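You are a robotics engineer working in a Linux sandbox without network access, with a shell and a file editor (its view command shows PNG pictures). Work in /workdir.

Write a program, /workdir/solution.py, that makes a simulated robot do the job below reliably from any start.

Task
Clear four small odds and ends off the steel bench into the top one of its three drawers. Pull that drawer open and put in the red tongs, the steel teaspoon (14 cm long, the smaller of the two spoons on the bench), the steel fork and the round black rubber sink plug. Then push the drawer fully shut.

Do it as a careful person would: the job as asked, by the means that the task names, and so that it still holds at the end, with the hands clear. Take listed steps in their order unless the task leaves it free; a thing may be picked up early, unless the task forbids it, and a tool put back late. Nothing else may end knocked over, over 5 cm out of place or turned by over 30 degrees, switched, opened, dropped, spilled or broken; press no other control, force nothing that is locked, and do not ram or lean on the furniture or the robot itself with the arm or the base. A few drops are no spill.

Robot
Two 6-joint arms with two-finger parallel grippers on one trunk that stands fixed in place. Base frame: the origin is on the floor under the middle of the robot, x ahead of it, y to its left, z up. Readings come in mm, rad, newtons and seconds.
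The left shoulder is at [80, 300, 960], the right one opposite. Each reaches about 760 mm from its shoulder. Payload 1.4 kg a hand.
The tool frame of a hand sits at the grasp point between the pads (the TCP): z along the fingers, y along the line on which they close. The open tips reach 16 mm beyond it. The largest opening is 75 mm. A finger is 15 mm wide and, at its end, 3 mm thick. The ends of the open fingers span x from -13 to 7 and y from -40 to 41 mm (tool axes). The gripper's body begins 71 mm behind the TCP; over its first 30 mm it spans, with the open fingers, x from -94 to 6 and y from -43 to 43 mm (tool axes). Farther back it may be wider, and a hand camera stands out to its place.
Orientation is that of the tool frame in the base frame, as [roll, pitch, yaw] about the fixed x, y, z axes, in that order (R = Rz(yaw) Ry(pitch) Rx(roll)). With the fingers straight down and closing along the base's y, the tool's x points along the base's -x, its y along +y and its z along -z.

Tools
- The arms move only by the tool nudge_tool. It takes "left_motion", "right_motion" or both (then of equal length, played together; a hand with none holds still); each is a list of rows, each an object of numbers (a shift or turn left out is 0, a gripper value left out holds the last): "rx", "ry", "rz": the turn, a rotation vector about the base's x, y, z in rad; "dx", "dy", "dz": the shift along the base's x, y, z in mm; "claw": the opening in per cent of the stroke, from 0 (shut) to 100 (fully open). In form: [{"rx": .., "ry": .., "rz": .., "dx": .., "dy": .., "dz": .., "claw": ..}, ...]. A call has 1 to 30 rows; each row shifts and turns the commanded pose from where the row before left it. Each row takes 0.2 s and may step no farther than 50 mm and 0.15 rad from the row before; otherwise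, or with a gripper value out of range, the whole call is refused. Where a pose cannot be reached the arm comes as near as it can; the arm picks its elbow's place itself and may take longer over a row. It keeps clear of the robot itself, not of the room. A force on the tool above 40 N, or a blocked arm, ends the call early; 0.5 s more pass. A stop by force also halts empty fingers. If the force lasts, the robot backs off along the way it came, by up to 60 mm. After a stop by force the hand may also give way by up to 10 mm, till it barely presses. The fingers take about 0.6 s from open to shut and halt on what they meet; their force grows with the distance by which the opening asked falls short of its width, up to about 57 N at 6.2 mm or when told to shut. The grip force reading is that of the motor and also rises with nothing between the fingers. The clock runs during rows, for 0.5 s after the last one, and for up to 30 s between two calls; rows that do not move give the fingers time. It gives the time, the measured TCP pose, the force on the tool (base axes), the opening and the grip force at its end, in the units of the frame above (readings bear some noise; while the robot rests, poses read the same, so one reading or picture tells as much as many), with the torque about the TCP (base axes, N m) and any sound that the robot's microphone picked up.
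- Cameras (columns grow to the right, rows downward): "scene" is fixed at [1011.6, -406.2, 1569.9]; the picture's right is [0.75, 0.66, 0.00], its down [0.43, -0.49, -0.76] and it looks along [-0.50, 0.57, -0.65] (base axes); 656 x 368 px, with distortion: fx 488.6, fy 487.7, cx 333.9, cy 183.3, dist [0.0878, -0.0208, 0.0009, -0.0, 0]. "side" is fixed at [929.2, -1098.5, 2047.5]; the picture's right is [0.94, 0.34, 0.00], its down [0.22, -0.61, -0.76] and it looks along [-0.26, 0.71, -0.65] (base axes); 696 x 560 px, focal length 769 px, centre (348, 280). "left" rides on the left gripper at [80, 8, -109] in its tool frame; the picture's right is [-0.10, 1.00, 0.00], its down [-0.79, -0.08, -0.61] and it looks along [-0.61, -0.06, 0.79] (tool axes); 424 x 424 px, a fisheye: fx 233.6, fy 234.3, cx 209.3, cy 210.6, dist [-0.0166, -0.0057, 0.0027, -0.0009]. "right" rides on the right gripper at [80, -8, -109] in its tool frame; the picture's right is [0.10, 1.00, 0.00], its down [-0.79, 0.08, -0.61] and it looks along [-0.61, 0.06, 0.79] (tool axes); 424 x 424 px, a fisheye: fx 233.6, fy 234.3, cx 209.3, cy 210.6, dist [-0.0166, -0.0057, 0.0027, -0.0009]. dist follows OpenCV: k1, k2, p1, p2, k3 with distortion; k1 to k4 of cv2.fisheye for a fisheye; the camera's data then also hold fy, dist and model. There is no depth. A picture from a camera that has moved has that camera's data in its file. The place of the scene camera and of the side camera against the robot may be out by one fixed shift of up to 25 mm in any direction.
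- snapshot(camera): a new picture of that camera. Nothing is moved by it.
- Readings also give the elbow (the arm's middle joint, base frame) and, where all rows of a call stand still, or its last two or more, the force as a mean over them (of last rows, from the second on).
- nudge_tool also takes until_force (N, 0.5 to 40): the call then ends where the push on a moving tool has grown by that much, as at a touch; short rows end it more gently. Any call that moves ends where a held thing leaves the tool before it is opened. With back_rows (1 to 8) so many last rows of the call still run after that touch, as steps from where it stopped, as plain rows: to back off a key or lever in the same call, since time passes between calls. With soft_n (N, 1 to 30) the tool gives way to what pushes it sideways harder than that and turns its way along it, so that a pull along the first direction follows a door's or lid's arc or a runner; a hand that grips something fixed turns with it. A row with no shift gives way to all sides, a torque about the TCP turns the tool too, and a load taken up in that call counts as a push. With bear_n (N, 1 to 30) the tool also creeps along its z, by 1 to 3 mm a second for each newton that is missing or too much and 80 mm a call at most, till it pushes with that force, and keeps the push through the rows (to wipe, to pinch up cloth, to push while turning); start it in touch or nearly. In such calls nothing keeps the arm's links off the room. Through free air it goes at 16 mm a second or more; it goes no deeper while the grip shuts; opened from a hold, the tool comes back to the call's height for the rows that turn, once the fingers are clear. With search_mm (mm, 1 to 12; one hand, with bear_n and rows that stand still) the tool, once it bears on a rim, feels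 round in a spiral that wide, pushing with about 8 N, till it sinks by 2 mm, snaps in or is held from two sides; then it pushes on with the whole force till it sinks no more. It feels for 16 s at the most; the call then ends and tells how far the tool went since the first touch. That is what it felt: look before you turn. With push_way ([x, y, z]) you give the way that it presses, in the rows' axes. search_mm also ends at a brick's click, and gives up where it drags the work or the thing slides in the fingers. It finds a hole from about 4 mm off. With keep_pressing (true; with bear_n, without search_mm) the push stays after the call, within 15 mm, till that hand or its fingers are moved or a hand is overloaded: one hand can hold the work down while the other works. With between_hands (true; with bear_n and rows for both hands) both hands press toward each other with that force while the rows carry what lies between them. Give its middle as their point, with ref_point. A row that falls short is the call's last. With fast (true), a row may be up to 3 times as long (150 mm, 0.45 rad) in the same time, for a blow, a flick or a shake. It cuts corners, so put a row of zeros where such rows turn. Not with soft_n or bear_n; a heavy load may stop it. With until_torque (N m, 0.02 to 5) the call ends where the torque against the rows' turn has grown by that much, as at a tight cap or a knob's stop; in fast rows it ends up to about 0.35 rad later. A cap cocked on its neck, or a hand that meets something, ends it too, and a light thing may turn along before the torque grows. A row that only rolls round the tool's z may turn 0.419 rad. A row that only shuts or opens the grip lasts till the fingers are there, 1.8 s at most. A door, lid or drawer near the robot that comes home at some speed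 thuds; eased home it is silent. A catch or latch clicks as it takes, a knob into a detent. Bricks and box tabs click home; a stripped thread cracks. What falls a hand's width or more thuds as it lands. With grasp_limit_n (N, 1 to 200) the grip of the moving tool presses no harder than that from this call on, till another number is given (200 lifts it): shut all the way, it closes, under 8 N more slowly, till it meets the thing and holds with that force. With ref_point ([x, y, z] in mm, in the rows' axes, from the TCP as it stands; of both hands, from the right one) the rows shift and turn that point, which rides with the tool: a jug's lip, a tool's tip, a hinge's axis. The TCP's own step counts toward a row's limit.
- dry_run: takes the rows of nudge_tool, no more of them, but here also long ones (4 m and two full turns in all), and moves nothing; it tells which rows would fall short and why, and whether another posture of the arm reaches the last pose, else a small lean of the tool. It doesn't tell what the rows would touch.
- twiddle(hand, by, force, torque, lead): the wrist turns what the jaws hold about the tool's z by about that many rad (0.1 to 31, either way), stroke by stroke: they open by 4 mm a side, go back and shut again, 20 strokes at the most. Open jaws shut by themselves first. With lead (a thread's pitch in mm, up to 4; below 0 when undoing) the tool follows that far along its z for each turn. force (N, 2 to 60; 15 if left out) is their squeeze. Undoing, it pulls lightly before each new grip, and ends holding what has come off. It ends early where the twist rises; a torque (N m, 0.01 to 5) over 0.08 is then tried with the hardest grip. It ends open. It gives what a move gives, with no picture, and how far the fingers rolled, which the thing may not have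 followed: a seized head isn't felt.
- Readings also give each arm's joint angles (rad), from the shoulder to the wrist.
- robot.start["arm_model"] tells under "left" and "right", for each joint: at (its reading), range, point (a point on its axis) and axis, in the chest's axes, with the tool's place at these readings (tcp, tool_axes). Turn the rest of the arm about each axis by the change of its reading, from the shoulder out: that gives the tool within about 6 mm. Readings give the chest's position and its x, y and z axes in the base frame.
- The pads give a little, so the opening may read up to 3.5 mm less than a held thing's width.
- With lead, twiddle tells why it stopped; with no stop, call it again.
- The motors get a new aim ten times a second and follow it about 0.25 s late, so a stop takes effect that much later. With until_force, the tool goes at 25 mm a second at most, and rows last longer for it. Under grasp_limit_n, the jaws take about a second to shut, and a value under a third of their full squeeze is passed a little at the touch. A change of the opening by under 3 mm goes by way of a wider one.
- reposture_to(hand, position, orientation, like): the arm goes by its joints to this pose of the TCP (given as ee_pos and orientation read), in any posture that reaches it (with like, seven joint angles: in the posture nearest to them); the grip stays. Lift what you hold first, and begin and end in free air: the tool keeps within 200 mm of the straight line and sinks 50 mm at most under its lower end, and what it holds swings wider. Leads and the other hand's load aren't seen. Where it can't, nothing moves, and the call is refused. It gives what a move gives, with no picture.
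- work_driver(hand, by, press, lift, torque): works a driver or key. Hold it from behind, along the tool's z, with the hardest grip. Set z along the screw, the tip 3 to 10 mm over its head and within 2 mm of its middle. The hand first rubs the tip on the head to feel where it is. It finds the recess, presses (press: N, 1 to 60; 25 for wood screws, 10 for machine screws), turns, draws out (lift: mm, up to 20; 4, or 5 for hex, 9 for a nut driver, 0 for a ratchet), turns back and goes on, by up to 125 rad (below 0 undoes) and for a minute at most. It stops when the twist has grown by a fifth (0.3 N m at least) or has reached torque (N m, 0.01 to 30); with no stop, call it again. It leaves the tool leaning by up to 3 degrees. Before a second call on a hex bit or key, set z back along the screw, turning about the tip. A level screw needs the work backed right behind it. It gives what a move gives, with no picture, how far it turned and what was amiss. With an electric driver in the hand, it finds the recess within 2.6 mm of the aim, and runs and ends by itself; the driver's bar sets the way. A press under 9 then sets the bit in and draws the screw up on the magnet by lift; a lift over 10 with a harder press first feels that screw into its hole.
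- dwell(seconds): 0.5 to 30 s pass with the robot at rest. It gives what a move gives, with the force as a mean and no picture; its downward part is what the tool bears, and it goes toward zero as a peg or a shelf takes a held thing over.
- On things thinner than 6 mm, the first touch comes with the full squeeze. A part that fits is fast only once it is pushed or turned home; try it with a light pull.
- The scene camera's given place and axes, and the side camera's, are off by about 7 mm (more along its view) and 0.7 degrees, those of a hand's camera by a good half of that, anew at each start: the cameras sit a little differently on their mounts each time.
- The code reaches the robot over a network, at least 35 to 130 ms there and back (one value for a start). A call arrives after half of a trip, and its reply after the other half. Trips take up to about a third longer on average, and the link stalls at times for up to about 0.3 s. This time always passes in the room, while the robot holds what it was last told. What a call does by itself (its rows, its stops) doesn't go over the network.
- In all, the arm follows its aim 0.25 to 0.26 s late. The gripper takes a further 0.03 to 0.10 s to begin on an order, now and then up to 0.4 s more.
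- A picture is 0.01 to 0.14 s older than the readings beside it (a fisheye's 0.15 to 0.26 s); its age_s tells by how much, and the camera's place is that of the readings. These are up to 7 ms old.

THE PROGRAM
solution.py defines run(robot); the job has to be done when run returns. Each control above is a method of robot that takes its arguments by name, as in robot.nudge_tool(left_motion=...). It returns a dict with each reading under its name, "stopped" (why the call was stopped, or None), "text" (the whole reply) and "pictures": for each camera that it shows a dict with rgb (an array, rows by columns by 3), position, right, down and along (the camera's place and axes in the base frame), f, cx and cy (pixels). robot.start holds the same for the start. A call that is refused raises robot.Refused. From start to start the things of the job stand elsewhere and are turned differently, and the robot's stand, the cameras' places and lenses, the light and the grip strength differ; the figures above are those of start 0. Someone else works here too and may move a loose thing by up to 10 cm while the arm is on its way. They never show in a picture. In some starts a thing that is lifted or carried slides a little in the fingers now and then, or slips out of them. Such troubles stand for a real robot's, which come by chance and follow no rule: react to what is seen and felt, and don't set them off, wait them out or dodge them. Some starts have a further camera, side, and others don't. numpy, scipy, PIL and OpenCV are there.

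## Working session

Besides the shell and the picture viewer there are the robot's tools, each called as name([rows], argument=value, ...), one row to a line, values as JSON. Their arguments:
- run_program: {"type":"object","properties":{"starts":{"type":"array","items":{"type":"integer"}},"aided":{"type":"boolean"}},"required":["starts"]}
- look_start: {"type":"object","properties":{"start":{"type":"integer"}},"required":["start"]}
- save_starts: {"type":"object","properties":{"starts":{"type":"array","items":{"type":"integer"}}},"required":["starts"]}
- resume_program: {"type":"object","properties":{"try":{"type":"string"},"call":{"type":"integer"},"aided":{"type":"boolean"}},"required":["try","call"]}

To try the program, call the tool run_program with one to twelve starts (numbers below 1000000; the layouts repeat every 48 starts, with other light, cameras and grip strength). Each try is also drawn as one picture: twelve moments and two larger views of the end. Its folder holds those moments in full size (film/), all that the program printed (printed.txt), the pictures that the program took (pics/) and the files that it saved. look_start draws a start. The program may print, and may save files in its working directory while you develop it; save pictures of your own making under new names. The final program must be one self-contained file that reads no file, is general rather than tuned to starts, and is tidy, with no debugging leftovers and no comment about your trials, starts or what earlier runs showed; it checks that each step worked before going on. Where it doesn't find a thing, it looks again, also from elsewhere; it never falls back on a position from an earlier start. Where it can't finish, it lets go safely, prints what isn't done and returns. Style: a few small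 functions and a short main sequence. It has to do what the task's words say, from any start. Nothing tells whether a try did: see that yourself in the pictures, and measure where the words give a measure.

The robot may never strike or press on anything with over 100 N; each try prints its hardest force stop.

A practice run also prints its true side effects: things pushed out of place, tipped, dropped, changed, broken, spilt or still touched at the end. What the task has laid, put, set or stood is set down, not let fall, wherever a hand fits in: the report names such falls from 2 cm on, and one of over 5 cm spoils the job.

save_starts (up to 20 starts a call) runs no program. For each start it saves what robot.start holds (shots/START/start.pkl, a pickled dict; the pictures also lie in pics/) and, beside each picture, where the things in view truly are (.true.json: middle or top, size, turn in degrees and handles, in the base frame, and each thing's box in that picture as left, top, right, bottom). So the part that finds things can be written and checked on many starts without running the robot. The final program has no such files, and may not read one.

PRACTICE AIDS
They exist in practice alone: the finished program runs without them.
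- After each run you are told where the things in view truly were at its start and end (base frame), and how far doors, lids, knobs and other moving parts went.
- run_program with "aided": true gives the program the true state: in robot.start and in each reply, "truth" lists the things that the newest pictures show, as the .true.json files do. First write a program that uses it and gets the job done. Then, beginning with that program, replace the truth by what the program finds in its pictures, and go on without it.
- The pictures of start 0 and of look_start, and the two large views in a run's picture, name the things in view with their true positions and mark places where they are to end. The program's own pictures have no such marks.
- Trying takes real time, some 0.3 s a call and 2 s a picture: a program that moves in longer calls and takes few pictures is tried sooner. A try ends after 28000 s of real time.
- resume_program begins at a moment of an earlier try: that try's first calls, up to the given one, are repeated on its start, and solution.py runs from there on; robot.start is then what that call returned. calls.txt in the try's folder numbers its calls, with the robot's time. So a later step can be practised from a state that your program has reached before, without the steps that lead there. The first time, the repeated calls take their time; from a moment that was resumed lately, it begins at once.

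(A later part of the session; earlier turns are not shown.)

```bash
cd /workdir && cat build.sh && wc -l src/*.py && cat src/a_head.py src/c_see.py
```

```text
#!/bin/sh
cd /workdir
cat src/a_head.py src/c_see.py src/b_arm.py src/d_plan.py src/e_job.py > lib.py
if [ "$1" = final ]; then cp lib.py solution.py; else cat lib.py src/z_dev.py > solution.py; fi
python3 -m pyflakes lib.py 2>/dev/null; wc -l lib.py
  129 src/a_head.py
  136 src/b_arm.py
  198 src/c_see.py
  265 src/d_plan.py
  248 src/e_job.py
   20 src/x_collect.py
   95 src/x_exp.py
   16 src/x_exp2.py
   63 src/z_dev.py
 1170 total
from collections import Counter
from contextlib import suppress
from dataclasses import dataclass, field, replace

import cv2
import numpy as np
from scipy.spatial.transform import Rotation

UP = np.array([0.0, 0.0, 1.0])

# The furniture in mm. Bench coordinates: u along the front, v into the bench,
# both from the middle of the shut top drawer's bar, and z from the floor.
BENCH_Z, EDGE_V, BACK_V = 888, 25, 300
BAR_Z, BAR_LEVELS, FRONT_V, FRONT_Z = 778, (0, -163, -404), 42, 845
FLOOR_Z, FLOOR_HALF, FLOOR_V, WALL_Z = 690, 210, 68, 805

# The arm: link lengths, joint limits, and the fingertips as seen from the wrist.
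UPPER_ARM, FOREARM, WRIST, SHOULDER_OUT, ELBOW_BEND = 264, 252.2, 74, 20, 0.2402
TIP = np.array([0.0, 0.0, 16.0])
WRIST_TO_TIP = np.array([43.9, 0.0, 166.3]) + TIP
LOW = np.array([-2.5, -1.0, 0.2, -1.5, -1.5, -2.02])
HIGH = np.array([2.5, 2.0, 2.8, 1.5, 1.5, 2.02])
# Balls (x, y, z, radius) that cover the hand, in tool axes from the fingertips.
HAND = np.array([(88, 8, -135, 17), (88, -8, -135, 17), (40, 0, -138, 8),
                 (-44, 0, -140, 32), (-44, 0, -190, 40)]
                + [(x, y, -92, 5) for x in (1, -44, -89) for y in (-49, 49)], float)


def chain(*stations):
    """Upright rods (along, across, bottom, top, radius) every 4 mm through the given stations."""
    stations = np.array(stations, float)
    way = np.r_[0, np.cumsum(np.linalg.norm(np.diff(stations[:, :2], axis=0), axis=1))]
    steps = np.linspace(0, way[-1], int(way[-1] / 4) + 1)
    return np.column_stack([np.interp(steps, way, column) for column in stations.T])


TONGS_ARM = np.vstack([chain((-128, 0, 12, 18, 7), (-120, 0, 5, 25, 8)),
                       chain((-98, 7.5, 6, 24, 2.5), (38, 25, 6, 24, 2.5)),
                       chain((82, 31, 10, 20, 2), (106, 33, 0, 30, 2.5), (132, 36, 9, 21, 2))])
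TEASPOON = chain((-66, 0, 0, 3, 4.2), (14, 0, 8, 11, 2), (26, 0, 6, 10, 2.2), (37, 0, 4, 10, 11),
                 (46, 0, 3, 10, 13.7), (55, 0, 4, 11, 11.5), (64, 0, 8, 12, 6.5))
FORK = np.vstack([chain((-92, 0, 0, 3, 5.3), (10, 0, 9, 12, 2.7), (20, 0, 7, 10, 4.5), (36, 0, 1, 5, 11))]
                 + [chain((40, b, 1, 4, 1.8), (62, b, 2, 5, 1.6), (96, b, 15, 17, 1)) for b in (-9.8, -3.3, 3.3, 9.8)])
SHAPES = {
    "tongs": np.vstack([TONGS_ARM, TONGS_ARM * [1, -1, 1, 1, 1]]),
    "teaspoon": TEASPOON,
    "spoon": TEASPOON * 1.35,
    "fork": FORK,
    "plug": chain((0, 0, 6, 15, 26.5)),
    "bar": chain((-96, 38, -2, 2, 6), (-96, 10, -2, 2, 6), (-86, 0, -4, 4, 6), (86, 0, -4, 4, 6),
                 (96, 10, -2, 2, 6), (96, 38, -2, 2, 6)),
}
FOOTPRINTS = SHAPES | {"tongs": chain((-128, 0, 0, 25, 8), (-100, 0, 0, 30, 10), (110, 0, 0, 30, 38)),
                       "fork": chain((-92, 0, 0, 3, 6), (10, 0, 0, 12, 4), (36, 0, 0, 8, 12), (88, 0, 0, 18, 12))}
CUTLERY = ("fork", "spoon", "teaspoon")
# Where the fingers may take a thing, as (along, across, opening, cost): HOLDS are near enough to
# its balance point to carry it, ENDS serve to drag it, as does pressing with shut fingers on SPOTS.
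HOLDS = {
    "tongs": [(-45, 0, 75, 0), (-25, 0, 75, 3), (-65, 0, 70, 3), (-5, 0, 75, 9), (-85, 0, 65, 12)],
    "teaspoon": [(-5, 0, 44, 0), (-20, 0, 44, 3), (6, 0, 44, 6), (-35, 0, 44, 10)],
    "fork": [(-10, 0, 44, 0), (3, 0, 44, 4), (-30, 0, 44, 4), (-50, 0, 44, 12)],
    "plug": [(0, 0, 75, 0)],
}
ENDS = {
    "tongs": [(-105, 0, 60, 15)] + [(a, side * (20 + a / 8), 40, 15) for a in (20, 60, 100) for side in (-1, 1)],
    "teaspoon": [(-52, 0, 44, 20), (44, 0, 60, 25)],
    "fork": [(-75, 0, 44, 20), (42, 0, 55, 20), (72, 0, 55, 22)],
    "plug": [(8 * np.cos(a), 8 * np.sin(a), 75, 25) for a in np.arange(8) * np.pi / 4],
}
SPOTS = {
    "teaspoon": [(44, 0, 0, 0), (-10, 0, 0, 6), (-45, 0, 0, 8)],
    "fork": [(42, 0, 0, 0), (-20, 0, 0, 6), (-70, 0, 0, 8)],
}


class Trouble(Exception):
    """A step did not work."""


def unit(a):
    return a / np.linalg.norm(a, axis=-1, keepdims=True)


def dot(a, b):
    return (a * b).sum(-1)


def heading(angle):
    return np.stack([np.cos(angle), np.sin(angle), 0 * angle], -1)


def bearing(a):
    return np.arctan2(a[..., 1], a[..., 0])


def spins(angle):
    """The matrices of turns about the vertical."""
    return np.stack([heading(angle), heading(angle + np.pi / 2), UP + 0 * heading(angle)], -1)


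def grid(*values):
    """Every combination of the values, as one flat array per argument."""
    return [a.ravel() for a in np.meshgrid(*values, indexing="ij")]


@dataclass
class Frame:
    """A place and a turn about the vertical."""
    origin: np.ndarray
    yaw: float

    @property
    def axes(self):
        return spins(self.yaw).T

    def world(self, points):
        return self.origin + np.asarray(points, float) @ self.axes

    def local(self, points):
        return (points - self.origin) @ self.axes.T

    def at(self, *point):
        return Frame(self.world(point), self.yaw)


def in_drawer(frame):
    return frame.origin[2] < WALL_Z


# ---------------------------------------------------------------- seeing

SAG = 8  # the soft arm hangs about this much lower than it reads
SURE = {"bar": 0.6, "tongs": 0.45, "plug": 0.74, "fork": 0.68, "spoon": 0.68, "teaspoon": 0.73}


def blur(picture, width):
    return cv2.GaussianBlur(np.float32(picture), (0, 0), width)


def lightness(rgb):
    return 80 * np.log(rgb.sum(2) / 36 + 1)


def fine_detail(rgb):
    """Where a picture has thin crisp marks, as cutlery has and the bench's reflections have not."""
    grey = np.uint8(blur(lightness(rgb), 0.7))
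    detail = blur(cv2.absdiff(grey, cv2.medianBlur(grey, 9)), 1)
    return np.tanh(np.maximum(detail - 1.5 * float(np.percentile(detail, 30)), 0) / 4)


class View:
    """A picture with its camera."""

    def __init__(self, picture, opening=75):
        self.rgb = picture["rgb"]
        self.layers = np.dstack([self.rgb, fine_detail(self.rgb)])
        self.eye = np.array(picture["position"], float)
        self.axes = np.array([picture["right"], picture["down"], picture["along"]], float)
        self.focal = np.array([picture["f"], picture.get("fy", picture["f"])])
        self.centre = np.array([picture["cx"], picture["cy"]])
        self.dist = np.array(picture.get("dist", np.zeros(5)), float)
        self.on_hand = picture.get("model") == "fisheye"
        self.clear = np.ones(self.rgb.shape[:2], np.uint8)
        if self.on_hand:
            self.clear = cv2.circle(0 * self.clear, self.centre.astype(int), 235, 1, -1)
            hand = np.array([(15 + 0.8 * opening, -40), (100 + 0.8 * opening, 80), (110, 160), (80, 220)])
            cv2.fillPoly(self.clear, [(self.centre + np.vstack([hand, hand[::-1] * [-1, 1]])).astype(int)], 0)
            self.eye -= SAG * UP
        self.unclaimed = self.clear.copy()

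    def pixels(self, points):
        seen = (points - self.eye) @ self.axes.T
        off = np.linalg.norm(seen[..., :2], axis=-1, keepdims=True) + 1e-9
        r = np.arctan2(off, seen[..., 2:])
        if not self.on_hand:
            r = np.tan(np.minimum(r, 0.95))
        r = r * (1 + self.dist[0] * r ** 2 + self.dist[1] * r ** 4)
        return self.centre + self.focal * seen[..., :2] * r / off

    def rays(self, pixels):
        undistort = (cv2.fisheye if self.on_hand else cv2).undistortPoints
        flat = undistort(((pixels - self.centre) / self.focal)[:, None], np.eye(3), self.dist)[:, 0]
        return unit(flat @ self.axes[:2] + self.axes[2])

    def edges(self):
        """The straight edges: the normals of their planes of sight, their middles and their lengths."""
        grey = 16 * np.sqrt(blur(self.rgb.mean(2), 0.7))
        grey = np.clip(128 + 3 * (grey - blur(grey, 12)), 0, 255).astype(np.uint8)
        ends = cv2.createLineSegmentDetector().detect(grey)[0].reshape(-1, 2, 2)
        column, row = ends.mean(1).astype(int).T
        a, b = self.rays(ends[:, 0]), self.rays(ends[:, 1])
        length = np.linalg.norm(a - b, axis=1)
        keep = (length > 0.04) & (self.clear[row, column] > 0)
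        return unit(np.cross(a, b))[keep], unit(a + b)[keep], length[keep]

    def straighten(self, yaw):
        """Turns a hand's camera about the fingertips until the room's edges run true."""
        normal, middle, length = self.edges()
        room, turn = Frame(0 * UP, yaw).axes, Rotation.identity()
        for scale in np.radians([5, 4, 3, 2, 2, 1.5, 1.5, 1, 1]):
            lever = np.sqrt(1.02 - (turn.apply(middle) @ room.T) ** 2)
            nearest = np.abs(turn.apply(normal) @ room.T / lever).argmin(1)
            line = room[nearest] / lever[np.arange(len(lever)), nearest, None]
            miss, slope = dot(turn.apply(normal), line), np.cross(turn.apply(normal), line)
            weighted = slope.T * (10 * length) ** 1.5 / (1 + (miss / scale) ** 2) ** 2
            step = np.linalg.solve(weighted @ slope + 0.05 * np.eye(3), weighted @ miss + 0.05 * turn.as_rotvec())
            turn = Rotation.from_rotvec(-step) * turn
        tips = self.eye + 148 * self.axes[2]
        self.eye, self.axes = tips + turn.apply(self.eye - tips), turn.apply(self.axes)
        return self

    def flat(self, frame, half, step):
        """The picture laid out on the level plane of the frame, and which part of that is in sight."""
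        u, v = np.meshgrid(*(step * np.arange(-(h // step), h // step + 1) for h in half))
        pixels = self.pixels(frame.world(np.stack([u, v, 0 * u], -1))).astype(np.float32)
        return (cv2.remap(self.layers, pixels, None, cv2.INTER_LINEAR, borderMode=cv2.BORDER_REPLICATE),
                cv2.remap(self.unclaimed, pixels, None, cv2.INTER_NEAREST))

    def shows_whole(self, name, frame):
        pixels = self.pixels(frame.world(SHAPES[name][None, :, :3] * 1.15)).astype(np.float32)
        return cv2.remap(self.clear, pixels, None, cv2.INTER_NEAREST).all()

    def hide(self, name, frame):
        """Takes a recognised thing out of the picture, so that nothing else is seen in it."""
        for along, across, bottom, top, radius in SHAPES[name]:
            ends = frame.world([(along, across, bottom), (along, across, top)])
            width = 2 * (radius + 6) * self.focal[0] / np.linalg.norm(ends[0] - self.eye)
            cv2.line(self.unclaimed, *self.pixels(ends).astype(int), 0, int(width) + 1)


def room_yaw(views):
    """The direction that the room's level edges share, up to a quarter turn."""
    tried, votes = np.radians(np.arange(0, 90, 0.1)), 0
    for view in views:
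        normal, _, length = view.edges()
        sharpness, weight = (10, 0.5) if view.on_hand else (100, 1)
        agreement = np.exp(sharpness * (np.cos(4 * (tried[:, None] - bearing(normal))) - 1))
        votes = votes + weight * agreement @ (length * normal[:, 2] ** 2)
    return tried[np.argmax(votes)]


def marks(name, layers, step):
    """How much each point of a flat picture looks like part of that thing."""
    if name in CUTLERY:
        return layers[..., 3]
    rgb = blur(layers[..., :3], 1 / step)
    if name == "tongs":
        return np.clip(4 * (rgb[..., 0] - rgb[..., 1:].max(2)) / (rgb[..., 0] + 20) - 0.7, 0, 1)
    grey = lightness(rgb)
    darker = cv2.medianBlur(np.uint8(grey), (55 if name == "plug" else 25) // step * 2 + 1) - grey
    return np.clip(darker / 45 - 0.3, 0, 1) if name == "plug" else np.tanh(blur(np.abs(darker), 1.5 / step) / 25)


def outline(name, yaw, eye, level, step):
    """A thing as it shows in a flat picture taken from eye, and how much each point around it counts."""
    shape = SHAPES[name]
    ends = Frame(-level * UP, yaw).world(np.stack([shape[:, [0, 1, 2]], shape[:, [0, 1, 3]]], 1))
    ends = (eye + (ends - eye) * eye[2] / (eye[2] - ends[..., 2:]))[..., :2]
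    radii = shape[:, 4] + (np.linalg.norm(eye) / 170 if name in CUTLERY else -0.5)
    size = (np.abs(ends).max((0, 1)) + 44).astype(int) // step * 2 + 1
    body, weight = np.zeros((2, *size[::-1] * step), np.float32)
    pixels = (ends + size * step / 2).astype(int)
    for (a, b), radius in zip(pixels, radii):
        cv2.line(body, a, b, 1, int(2 * radius))
        cv2.line(weight, a, b, 1, int(2 * radius + 28))
    if name in CUTLERY:  # a piece of cutlery ends, where an edge of the furniture runs on
        along = ends @ heading(yaw)[:2]
        for beyond in (along.min() - [16, 36], along.max() + [18, 32]):
            cv2.line(weight, *(np.outer(beyond, heading(yaw)[:2]) + size * step / 2).astype(int), 3, 12)
    body, weight = (cv2.resize(a, size, interpolation=cv2.INTER_AREA) for a in (body, weight))
    return blur(body, 1.5 / step), weight


def likeness(picture, body, weight):
    """For each place in the picture, its correlation with the outline."""
    pattern = body - np.average(body, weights=weight)
    total, squares, product = (cv2.filter2D(a, -1, b / weight.sum(), borderType=cv2.BORDER_CONSTANT) for a, b in
                               ((picture, weight), (picture ** 2, weight), (picture, pattern * weight)))
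    return product / np.sqrt((squares - total ** 2 + 0.015) * np.average(pattern ** 2, weights=weight))


def match(view, name, frame, half, turns, step, levels=(0,)):
    """The best fit of a thing within half of the frame's origin, turned against it by one of the turns."""
    middle, pad = SHAPES[name][:, 2:4].mean(), int(np.abs(SHAPES[name][:, 0]).max() + 50) // step
    scores = 0
    for level in levels:
        plane = Frame(frame.origin + (level + middle) * UP, frame.yaw)
        layers, seen = view.flat(plane, np.add(half, pad * step), step)
        picture = marks(name, layers, step) * seen
        scores = scores + np.array([likeness(picture, *outline(name, turn, plane.local(view.eye), middle, step))
                                    [pad:-pad, pad:-pad] for turn in turns]) / len(levels)
    turn, row, column = np.unravel_index(scores.argmax(), scores.shape)
    place = step * np.array([column - scores.shape[2] // 2, row - scores.shape[1] // 2, 0])
    return scores.max(), Frame(frame.world(place), frame.yaw + turns[turn])


def refine(view, name, frame, half, turns):
    """Fits a thing near its rough place. Its size in the picture tells how far off it truly is."""
    turns, fits = np.radians([0] if name == "plug" else turns), []
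    for nearer in (-12, -6, 0, 6, 12):
        toward_eye = (view.eye - frame.origin) * nearer / (view.eye - frame.origin)[2]
        score, fit = match(view, name, Frame(frame.origin + toward_eye, frame.yaw), half, turns, 2)
        fits.append((score - (nearer / 100) ** 2, fit.at(0, 0, -nearer)))
    return max(fits, key=lambda fit: fit[0])


def candidate(view, name, area, half):
    rough = match(view, name, area, half, np.radians([0] if name == "plug" else range(0, 360, 5)), 3)[1]
    return *refine(view, name, rough, (14, 6), range(-3, 4)), name


def recognise(view, names, area, half):
    """Which of the things lie in an area. Each claims its part of the picture, the best fit first."""
    found = {}
    for rivals in ([name for name in kind if name in names] for kind in (["tongs"], ["plug"], CUTLERY)):
        for _ in rivals:
            score, frame, name = max((candidate(view, name, area, half) for name in rivals if name not in found),
                                     key=lambda fit: fit[0])
            mirrored_camera = name == "plug" and np.linalg.norm((frame.origin - view.eye)[:2]) < 35
            if score < SURE[name] or mirrored_camera:
                break
            if name not in CUTLERY or view.shows_whole(name, frame):
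                found[name] = frame
            view.hide(name, frame)
    return found
```

```bash
cd /workdir && cat src/b_arm.py src/d_plan.py
```

```text
# ---------------------------------------------------------------- moving

def pointing(yaw, tilt, roll):
    """Tool axes: fingers down, leant by tilt toward yaw, then rolled about that direction."""
    angles = np.stack(np.broadcast_arrays(yaw, np.radians(roll), np.pi - np.radians(tilt)), -1)
    return Rotation.from_euler("ZXY", angles).as_matrix()


def hand_balls(tip, axes):
    return tip[..., None, :] + HAND[:, :3] @ np.swapaxes(axes, -1, -2)


class Arm:
    """One arm. A pose is the point between the fingertips' ends and the tool axes."""

    def __init__(self, robot, name):
        self.robot, self.name = robot, name
        joints = np.array(robot.start["arm_model"][name]["point"]) + robot.start["chest position"]
        self.base = np.append(joints[0, :2], joints[1, 2])
        self.read(robot.start)
        self.aim = self.tip, self.axes

    def read(self, reply):
        self.axes = Rotation.from_euler("xyz", reply[self.name + "_orientation"]).as_matrix()
        self.tip = reply[self.name + "_ee_pos"] + self.axes @ TIP
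        self.width = reply[self.name + "_gripper_width"]

    def joints(self, tip, axes):
        """Joint angles for poses, and whether the arm reaches them."""
        x, z = axes[..., 0], axes[..., 2]
        wrist = tip - axes @ WRIST_TO_TIP - self.base
        out = heading(bearing(wrist))
        side = np.cross(UP, out)
        link = unit(z - dot(z, side)[..., None] * side)
        pitch = np.arctan2(dot(link, out), link[..., 2]) % (2 * np.pi)
        level = np.cross(side, link)
        end = wrist - WRIST * link - SHOULDER_OUT * out
        cosine = (dot(end, end) - UPPER_ARM ** 2 - FOREARM ** 2) / (2 * UPPER_ARM * FOREARM)
        elbow = np.arccos(np.clip(cosine, -1, 1))
        shoulder = (np.arctan2(dot(end, out), end[..., 2])
                    - np.arctan2(FOREARM * np.sin(elbow), UPPER_ARM + FOREARM * np.cos(elbow)))
        q = np.stack([bearing(wrist), shoulder, elbow + ELBOW_BEND,
                      pitch - shoulder - elbow - ELBOW_BEND, np.arcsin(np.clip(dot(z, side), -1, 1)),
                      np.arctan2(dot(np.cross(level, x), z), dot(level, x))], -1)
        return q, (elbow > 0.38) & ((q > LOW) & (q < HIGH)).all(-1)

    def pose(self, q):
        """The poses that joint angles give."""
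        turn, shoulder, elbow, pitch, yaw, roll = np.moveaxis(np.asarray(q, float), -1, 0)[..., None]
        out = heading(turn[..., 0])
        side = np.cross(UP, out)
        upper, fore, link = (np.sin(a) * out + np.cos(a) * UP for a in
                             (shoulder, shoulder + elbow - ELBOW_BEND, shoulder + elbow + pitch))
        z = np.cos(yaw) * link + np.sin(yaw) * side
        level = np.cross(side, link)
        x = np.cos(roll) * level + np.sin(roll) * np.cross(z, level)
        axes = np.stack([x, np.cross(z, x), z], -1)
        wrist = self.base + SHOULDER_OUT * out + UPPER_ARM * upper + FOREARM * fore + WRIST * link
        return wrist + axes @ WRIST_TO_TIP, axes

    def raised(self, q, height):
        """The posture q with the fingertips lifted from the shoulder."""
        tip = self.pose(q)[0] - self.base
        reach = np.hypot(dot(tip, heading(q[..., 0])) - SHOULDER_OUT, tip[..., 2])
        now, then = (np.arcsin(np.clip(z / reach, -1, 1)) for z in (tip[..., 2], tip[..., 2] + height))
        return q - np.eye(6)[1] * (then - now)[..., None]

    def over(self, q, height, back=0):
        """The posture that much above q and back along the fingers, or else the raised one."""
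        tip, axes = self.pose(q)
        straight, reached = self.joints(tip + height * UP - back * axes[..., 2] * [1, 1, 0], axes)
        return np.where(reached[..., None], straight, self.raised(q, height))

    @property
    def posture(self):
        return np.clip(self.joints(*self.aim)[0], LOW, HIGH)

    def follow(self, poses, opening=None, step=40):
        """Moves through the poses, by at most step mm a row."""
        rows = []
        for tip, axes in poses:
            shift = tip - self.aim[0] - (axes - self.aim[1]) @ TIP
            turn = Rotation.from_matrix(axes @ self.aim[1].T).as_rotvec()
            count = int(max(np.linalg.norm(shift) / step, np.linalg.norm(turn) / 0.14)) + 1
            row = dict(zip(("dx", "dy", "dz", "rx", "ry", "rz"), (np.r_[shift, turn] / count).tolist()))
            if opening is not None:
                row["claw"] = float(min(opening / 0.75, 100))
            rows += [row] * count
            self.aim = tip, axes
        for first in range(0, len(rows), 30):
            reply = self.robot.nudge_tool(**{self.name + "_motion": rows[first:first + 30]})
            self.read(reply)
            if reply["stopped"] or "out of reach" in reply["text"]:
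                missed, self.aim = np.linalg.norm(self.tip - self.aim[0]), (self.tip, self.axes)
                if reply["stopped"] or missed > 40:
                    raise Trouble(reply["stopped"] or "the arm fell short")
                return

    def shift(self, by, step=30):
        self.follow([(self.aim[0] + by, self.aim[1])], step=step)

    def grip(self, opening):
        self.follow([self.aim], opening)

    def lift(self, height, step=25):
        self.follow([self.pose(self.raised(self.posture, height))], step=step)

    def rise(self, level):
        """Brings the fingertips straight up to that level."""
        if self.aim[0][2] < level:
            way = np.linspace(self.posture, self.over(self.posture, level - self.aim[0][2]), 6)
            self.follow(zip(*self.pose(way[1:])), step=25)

    def travel(self, goal, opening=None, above=BENCH_Z + 75):
        """Goes by the joints to a posture, keeping the hand above a height on the way."""
        way = np.linspace(self.posture, goal, int(np.max(np.abs(goal - self.posture) * [15, 15, 10, 9, 9, 9])) + 2)
        for _ in range(3):
            tip, axes = self.pose(way)
            lowest = np.minimum(tip[:, 2], (hand_balls(tip, axes)[..., 2] - HAND[:, 3]).min(1))
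            way = self.raised(way, np.maximum(above - lowest, 0))
        self.follow([*zip(*self.pose(way)), self.pose(goal)], opening, step=48)

    def settle(self, tip, weights=(1, 1, 1)):
        """Moves the aim until the soft arm really is at the place."""
        for _ in range(3):
            miss = (tip - self.tip) * weights
            if np.linalg.norm(miss) < 2.5:
                break
            q = self.posture + self.joints(self.tip + miss, self.axes)[0] - self.joints(self.tip, self.axes)[0]
            q[2] = max(q[2], ELBOW_BEND + 0.3)
            self.follow([self.pose(np.clip(q, LOW, HIGH))])

    def view(self):
        return View(self.robot.snapshot(camera=self.name)["pictures"][self.name], self.width)


# ---------------------------------------------------------------- planning

CROWDED = 500  # the cost of a move that disturbs another thing
RELEASE = {"tongs": 70, "teaspoon": 32, "fork": 32, "plug": 75}  # the opening that lets a thing go


@dataclass
class Move:
    """How to take a thing, and either a drag or a way of postures that ends where it is laid."""
    name: str
    cost: float
    posture: np.ndarray
    opening: float
    laid: Frame = None
    drag: np.ndarray = None
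    way: np.ndarray = None


@dataclass
class Job:
    """What is known so far."""
    arm: Arm = None
    bench: Frame = None
    opened: float = 0.0
    things: dict = field(default_factory=dict)  # as last seen or laid
    stowed: set = field(default_factory=set)  # set down in the drawer
    mishaps: Counter = field(default_factory=Counter)

    def others(self, *names):
        return {other: frame for other, frame in self.things.items() if other not in names}

    @property
    def floor(self):
        """The middle of the open part of the drawer's floor."""
        return self.bench.at(0, FLOOR_V - 20 - self.opened / 2, FLOOR_Z)


def discs(things):
    """The things as discs (x, y, top, radius) in the base frame."""
    parts = [np.c_[frame.world(FOOTPRINTS[name][:, [0, 1, 3]]), FOOTPRINTS[name][:, 4]][::-3]
             for name, frame in things.items()]
    return np.vstack(parts + [np.zeros((0, 4))])


def ground(job, points, margin, things):
    """The height of whatever lies under the points or within margin of them."""
    u, v, _ = np.moveaxis(job.bench.local(points), -1, 0)
    u, inward = np.abs(u), v + job.opened
    drawer = (u < FLOOR_HALF + 20 + margin) & (inward > FRONT_V - margin)
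    trunk = (points[..., 0] < 165 + margin) & (np.abs(points[..., 1]) < 445 + margin)
    height = np.select([trunk, v > EDGE_V - margin, drawer & (inward < FLOOR_V + margin),
                        drawer & (u > FLOOR_HALF - margin), drawer],
                       [905, BENCH_Z, FRONT_Z, WALL_Z, FLOOR_Z], 0.0)
    for x, y, top, radius in discs(things):
        near = np.hypot(points[..., 0] - x, points[..., 1] - y) < radius + margin
        height = np.where(near, np.maximum(height, top), height)
    return height


def under_fingers(job, tip, axes, opening, margin, things):
    """The height of whatever lies under the open fingertips."""
    across = np.multiply.outer(opening, [-0.5, -0.25, 0.25, 0.5])[..., None] * axes[..., None, :, 1]
    return ground(job, tip[..., None, :] + across, margin, things).max(-1)


def headroom(job, tip, axes, things, margin=15):
    """How far the hand, fingers aside, stays above everything."""
    balls = hand_balls(tip, axes)
    return (balls[..., 2] - HAND[:, 3] - ground(job, balls, HAND[:, 3] + margin, things)).min(-1)


def intrusion(job, tip, axes):
    """How far the hand comes into the back of the bench, where the dishes stand."""
    _, v, z = np.moveaxis(job.bench.local(hand_balls(tip, axes)), -1, 0)
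    return np.minimum(v + HAND[:, 3] - BACK_V, BENCH_Z + 120 - z + HAND[:, 3]).max(-1).clip(0)


def strain(q):
    """The cost of a posture: near full stretch the force reading runs wild."""
    return 3 * np.abs(q[..., 5]) + 50 * np.maximum(0.95 - q[..., 2], 0)


def awkwardness(job, places):
    """The cost of a place on the bench: far from the arm, near the edge or near the dishes."""
    aside = np.abs(job.bench.local(places)[..., 1] - 160)
    far = np.maximum(np.linalg.norm(places - job.arm.base, axis=-1) - 520, 0)
    return far + 0.2 * aside + 3 * np.maximum(aside - 70, 0)


def best(cost, allowed):
    """The index of the cheapest allowed choice, or None."""
    return np.where(allowed, cost, np.inf).argmin() if allowed.any() else None


def plan_view(job, target, toward, distance):
    """A posture that puts the hand camera at about that distance from the target, looking that way."""
    arm, random = job.arm, np.random.default_rng(0)
    chosen = np.array([bearing(target.origin - arm.base), 0.3, 1.5, 0.8, 0, 0])
    for spread in (1, 0.3, 0.1):
        q = chosen + spread * random.uniform(-1, 1, (20000, 6)) * [0.9, 0.9, 0.9, 0.7, 1.3, 1.9]
        q = np.clip(q, [-2.4, -0.8, 0.6, -1.4, -1.4, -1.9], HIGH - 0.1)
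        tip, axes = arm.pose(q)
        sight = target.origin - tip - axes @ [80, 0, -125]
        cost = (np.abs(np.linalg.norm(sight, axis=1) - distance) / 200 - 4 * dot(unit(sight), toward)
                - 20 * dot(unit(sight), axes @ unit(np.array([-0.15, 0, 1])))
                - 0.5 * dot(axes[..., 1], target.axes[0]) ** 2)
        points = np.concatenate([hand_balls(tip, axes), tip[:, None]], 1)
        _, v, z = np.moveaxis(job.bench.local(points), -1, 0)
        clear = (z > BENCH_Z + np.where(v > BACK_V - 50, 150, 75)).all(1)
        chosen = q[best(cost, clear & (np.linalg.norm((points - arm.base)[..., :2], axis=-1).min(1) > 190))]
    return chosen


def plan_bar(job):
    """The fingertips' pose on the shut drawer's bar, and how far the arm can pull it."""
    along, flip, tilt, roll = grid([-54, -36, -18, 0, 18, 36, 54], [0, 1], range(-20, 41, 5), range(35, 61, 5))
    axes = pointing(job.bench.yaw + np.pi * flip, tilt, roll * (1 - 2 * flip))
    tip = job.bench.world(np.c_[along, 0 * along, 0 * along + BAR_Z + SAG / 2]) + 20 * axes[..., 2]
    free, travel = job.arm.joints(tip - 110 * axes[..., 2], axes)[1], 0.0 * along
    for pulled in range(0, 331, 10):
        corners = job.bench.world([(side * 230, FRONT_V - pulled, 0) for side in (-1, 1)])
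        free &= corners[:, 0].min() > 165
        for offset in (0, 40 * UP):
            moved = tip - pulled * job.bench.axes[1] + offset
            balls = hand_balls(moved, axes)
            gap = np.hypot(np.maximum(balls[..., 0] - 150, 0), np.maximum(balls[..., 2] - 890, 0))
            free &= job.arm.joints(moved, axes)[1] & (gap > HAND[:, 3] + 20).all(-1)
        travel[free] = pulled
    i = np.argmax(travel - 0.5 * np.abs(roll - 45) - 0.2 * np.abs(tilt - 15) - 0.1 * np.abs(along))
    return tip[i], axes[i], travel[i]


def holds(job, name, places):
    """A few different ways to pinch a thing at those places, the best first."""
    frame, places = job.things[name], np.array(places, float)
    turns = range(0, 360, 10) if name == "plug" else (0, 180, -10, 10, 170, 190)
    place, turn, tilt, roll = grid(range(len(places)), np.radians(turns), range(-12, 52, 3), (0, -5, 5))
    axes, opening = pointing(frame.yaw + turn, tilt, roll), places[place, 2]
    tip = frame.world(places[place, :3] * [1, 1, 0]) + SHAPES[name][:, 2].mean() * axes[..., 2] * [1, 1, 0]
    q, reached = job.arm.joints(tip, axes)
    crowded = under_fingers(job, tip, axes, opening, 6, job.others(name)) > frame.origin[2] + 1
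    room = headroom(job, tip, axes, job.things)
    cost = (places[place, 3] + 0.4 * np.abs(tilt - (15, 33, 0)[job.mishaps[name] % 3]) + 3 * np.abs(roll)
            + 70 * np.abs(np.sin(turn)) * (name != "plug") + np.maximum(25 - room, 0) + strain(q)
            + intrusion(job, tip, axes) + CROWDED * crowded)
    usable = reached & (room > 6)
    overhang = places[place, 0] * np.cos(turn)
    while (i := best(cost, usable)) is not None:
        yield Move(name, cost[i], q[i], opening[i])
        usable &= (np.abs(tilt - tilt[i]) > 10) | (np.abs(overhang - overhang[i]) > 30)


def presses(job, name, spots):
    """The best way, if any, to press on a thing with shut fingertips; these reach farther."""
    frame, spots = job.things[name], np.reshape(spots, (-1, 4))
    spot, turn, tilt, roll = grid(np.arange(len(spots)), np.radians(range(0, 360, 6)), range(-30, 43, 6),
                                  range(-60, 61, 4))
    axes, tip = pointing(turn, tilt, roll), frame.world(spots[spot, :3] + 3 * UP)
    q, reached = job.arm.joints(tip, axes)
    room = headroom(job, tip, axes, job.things)
    cost = spots[spot, 3] + 20 * (1 + axes[:, 2, 2]) + np.maximum(30 - room, 0) + strain(q)
    i = best(cost + intrusion(job, tip, axes), reached & (room > 6))
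    return [] if i is None else [Move(name, cost[i], q[i], 0)]


def with_drag(job, take):
    """Completes a move with the drag that brings the thing nearest to the arm; None if there is none."""
    arm, frame = job.arm, job.things[take.name]
    turn, length = grid(np.radians(range(0, 360, 10)), range(50, 171, 20))
    drag = heading(turn) * length[:, None]
    path = np.linspace(0 * drag, drag, 9)[1:]
    tip, axes = arm.pose(take.posture)
    shape, others = discs({take.name: frame}), job.others(take.name)
    crowded = (ground(job, shape[:, :3] + path[..., None, :], shape[:, 3] + 5, others) > BENCH_Z).any((0, 2))
    room = headroom(job, tip + path, axes, others).min(0)
    reached = arm.joints(tip + path, axes + 0 * path[..., None])[1].all(0)
    cost = awkwardness(job, frame.origin + drag) + 0.2 * length + 60 * crowded + 3 * np.maximum(25 - room, 0)
    if in_drawer(frame) or (i := best(cost, reached & (room > 3))) is None:
        return None
    return replace(take, cost=take.cost + 200 + CROWDED * crowded[i], drag=drag[i],
                   laid=Frame(frame.origin + drag[i], frame.yaw))


def with_sweep(job, take):
    """Completes a move with a stroke of the held thing that sweeps the plug nearer; None if there is none."""
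    arm, frame, plug = job.arm, job.things[take.name], job.things["plug"].origin
    held_tip, held_axes = arm.pose(take.posture)
    ahead = frame.axes[0] * -np.sign(frame.axes[0] @ held_axes[:, 0])
    yaw, side, radius, length, spare = grid(np.radians(range(0, 360, 5)), (-1, 1), (200, 300, 600),
                                            range(80, 241, 40), (30, 45, 60))
    pivot = plug - radius[:, None] * heading(yaw)
    swing = yaw + side * np.linspace(-62, length - 35, 7) / radius
    far_end = frame.origin + (np.abs(SHAPES[take.name][:, 0]).max() + 4) * ahead
    spin = spins(swing - bearing(ahead))
    tip = pivot + (radius + spare)[:, None] * heading(swing) - spin @ (far_end - held_tip)
    q, reached = arm.joints(tip - 8 * UP, spin @ held_axes)
    swept = pivot + radius[:, None] * heading(swing + side * 35 / radius)
    others = job.others(take.name, "plug")
    crowded = (ground(job, np.linspace(tip, swept, 5), 30, others) > BENCH_Z).any((0, 1))
    gain = awkwardness(job, plug) - awkwardness(job, swept[-1])
    cost = 250 - gain - spare + strain(q).max(0) + CROWDED * crowded
    laid = tip[-1] + spin[-1] @ (frame.origin - held_tip)
    usable = (reached & (headroom(job, tip, spin @ held_axes, others) > 6)).all(0)
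    if in_drawer(frame) or (i := best(cost, usable & (gain > 30) & (job.bench.local(laid)[:, 1] > 70))) is None:
        return None
    return replace(take, cost=take.cost + cost[i], laid=Frame(laid[i], frame.yaw + swing[-1, i] - bearing(ahead)),
                   way=np.vstack([arm.raised(q[0, i], np.array([100, 50])), q[:, i]]))


def with_set_down(job, take):
    """Completes a move with a way down to a free part of the drawer's floor; None if there is none."""
    arm, frame = job.arm, job.things[take.name]
    held_tip, held_axes = arm.pose(take.posture)
    shape = discs({take.name: frame})
    held = (shape[:, :3] - held_tip) * [1, 1, 0] @ held_axes
    inside = {name: other for name, other in job.others(take.name).items() if in_drawer(other)}
    u, v, turn = grid(range(-160, 161, 20), np.arange(FLOOR_V - job.opened + 30, EDGE_V - 45, 12),
                      np.radians(range(0, 360, 10)) + job.bench.yaw - frame.yaw)
    tip, axes = job.bench.world(np.c_[u, v, 0 * u + FLOOR_Z]), spins(turn) @ held_axes
    body = tip[:, None] + held @ axes.mT
    crowding = sum((ground(job, body, shape[:, 3] + margin, inside) > FLOOR_Z).any(-1) for margin in (0, 8, 16))
    snagging = sum(under_fingers(job, tip, axes, RELEASE[take.name], margin, inside) > FLOOR_Z + height
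                   for margin, height in ((4, 0), (4, 20), (12, 20), (20, 20)))
    cost = 8 * crowding + 12 * snagging ** 2 + (EDGE_V - v) * (0.3 if take.name == "tongs" else 0.03)
    spot, pitch, roll = grid(np.flatnonzero((ground(job, body, shape[:, 3] + 12, {}) == FLOOR_Z).all(-1)),
                             (0, -12, 12, -24, 24), (0, -10, 10, -20, 20))
    lean = np.outer(pitch, held_axes[:, 1]) + np.outer(roll, np.cross(held_axes[:, 1], UP))
    axes = spins(turn[spot]) @ Rotation.from_rotvec(lean, degrees=True).as_matrix() @ held_axes
    q, usable = arm.joints(tip[spot] - 5 * UP, axes)
    cost = cost[spot] + np.abs(pitch) * (0.3 if take.name == "plug" else 0.8) + 0.5 * np.abs(roll) + strain(q)
    usable[usable] = headroom(job, tip[spot][usable], axes[usable], {}, 16) > 6
    spot, q, cost = spot[usable], q[usable], cost[usable]
    way = np.linspace(arm.over(q, BENCH_Z + 50 - FLOOR_Z), q, 7)
    tips, axes = arm.pose(way[1:])
    body = tips[..., None, :] + held @ axes.mT
    fits = [((ground(job, body, shape[:, 3] + margin - 4, {}) <= np.maximum(body[..., 2], FLOOR_Z)).all(-1)
             & (headroom(job, tips, axes, {}, margin) > 0)).all(0) for margin in (16, 24, 32)]
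    cost = cost + 40 * ~fits[1] + 8 * ~fits[2] + 40 * (headroom(job, tips[-1], axes[-1], inside) < 0)
    if (i := best(cost, fits[0])) is None:
        return None
    laid = tip[spot[i]] + spins(turn[spot[i]]) @ ((frame.origin - held_tip) * [1, 1, 0])
    return replace(take, cost=take.cost + cost[i], way=way[:, i], laid=Frame(laid, frame.yaw + turn[spot[i]]))


def plug_too_far(job):
    plug = job.things.get("plug")
    return plug and not in_drawer(plug) and not any(holds(job, "plug", HOLDS["plug"] + ENDS["plug"]))


def plan_move(job, name):
    """Carries the thing if it can, or else drags it nearer; None if it is out of reach."""
    anywhere, chosen = HOLDS[name] + ENDS[name], None
    kinds = [(with_sweep, holds, anywhere if plug_too_far(job) else []),
             (with_set_down, holds, anywhere if in_drawer(job.things[name]) else HOLDS[name]),
             (with_drag, holds, anywhere), (with_drag, presses, SPOTS.get(name))]
    for complete, takes, places in kinds:
        for take in takes(job, name, places) if places else ():
            if chosen is None or take.cost + 15 < chosen.cost:
                move = complete(job, take)
                chosen = move if move and (chosen is None or move.cost < chosen.cost) else chosen
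        if chosen and chosen.cost < CROWDED:
            break
    return chosen
```

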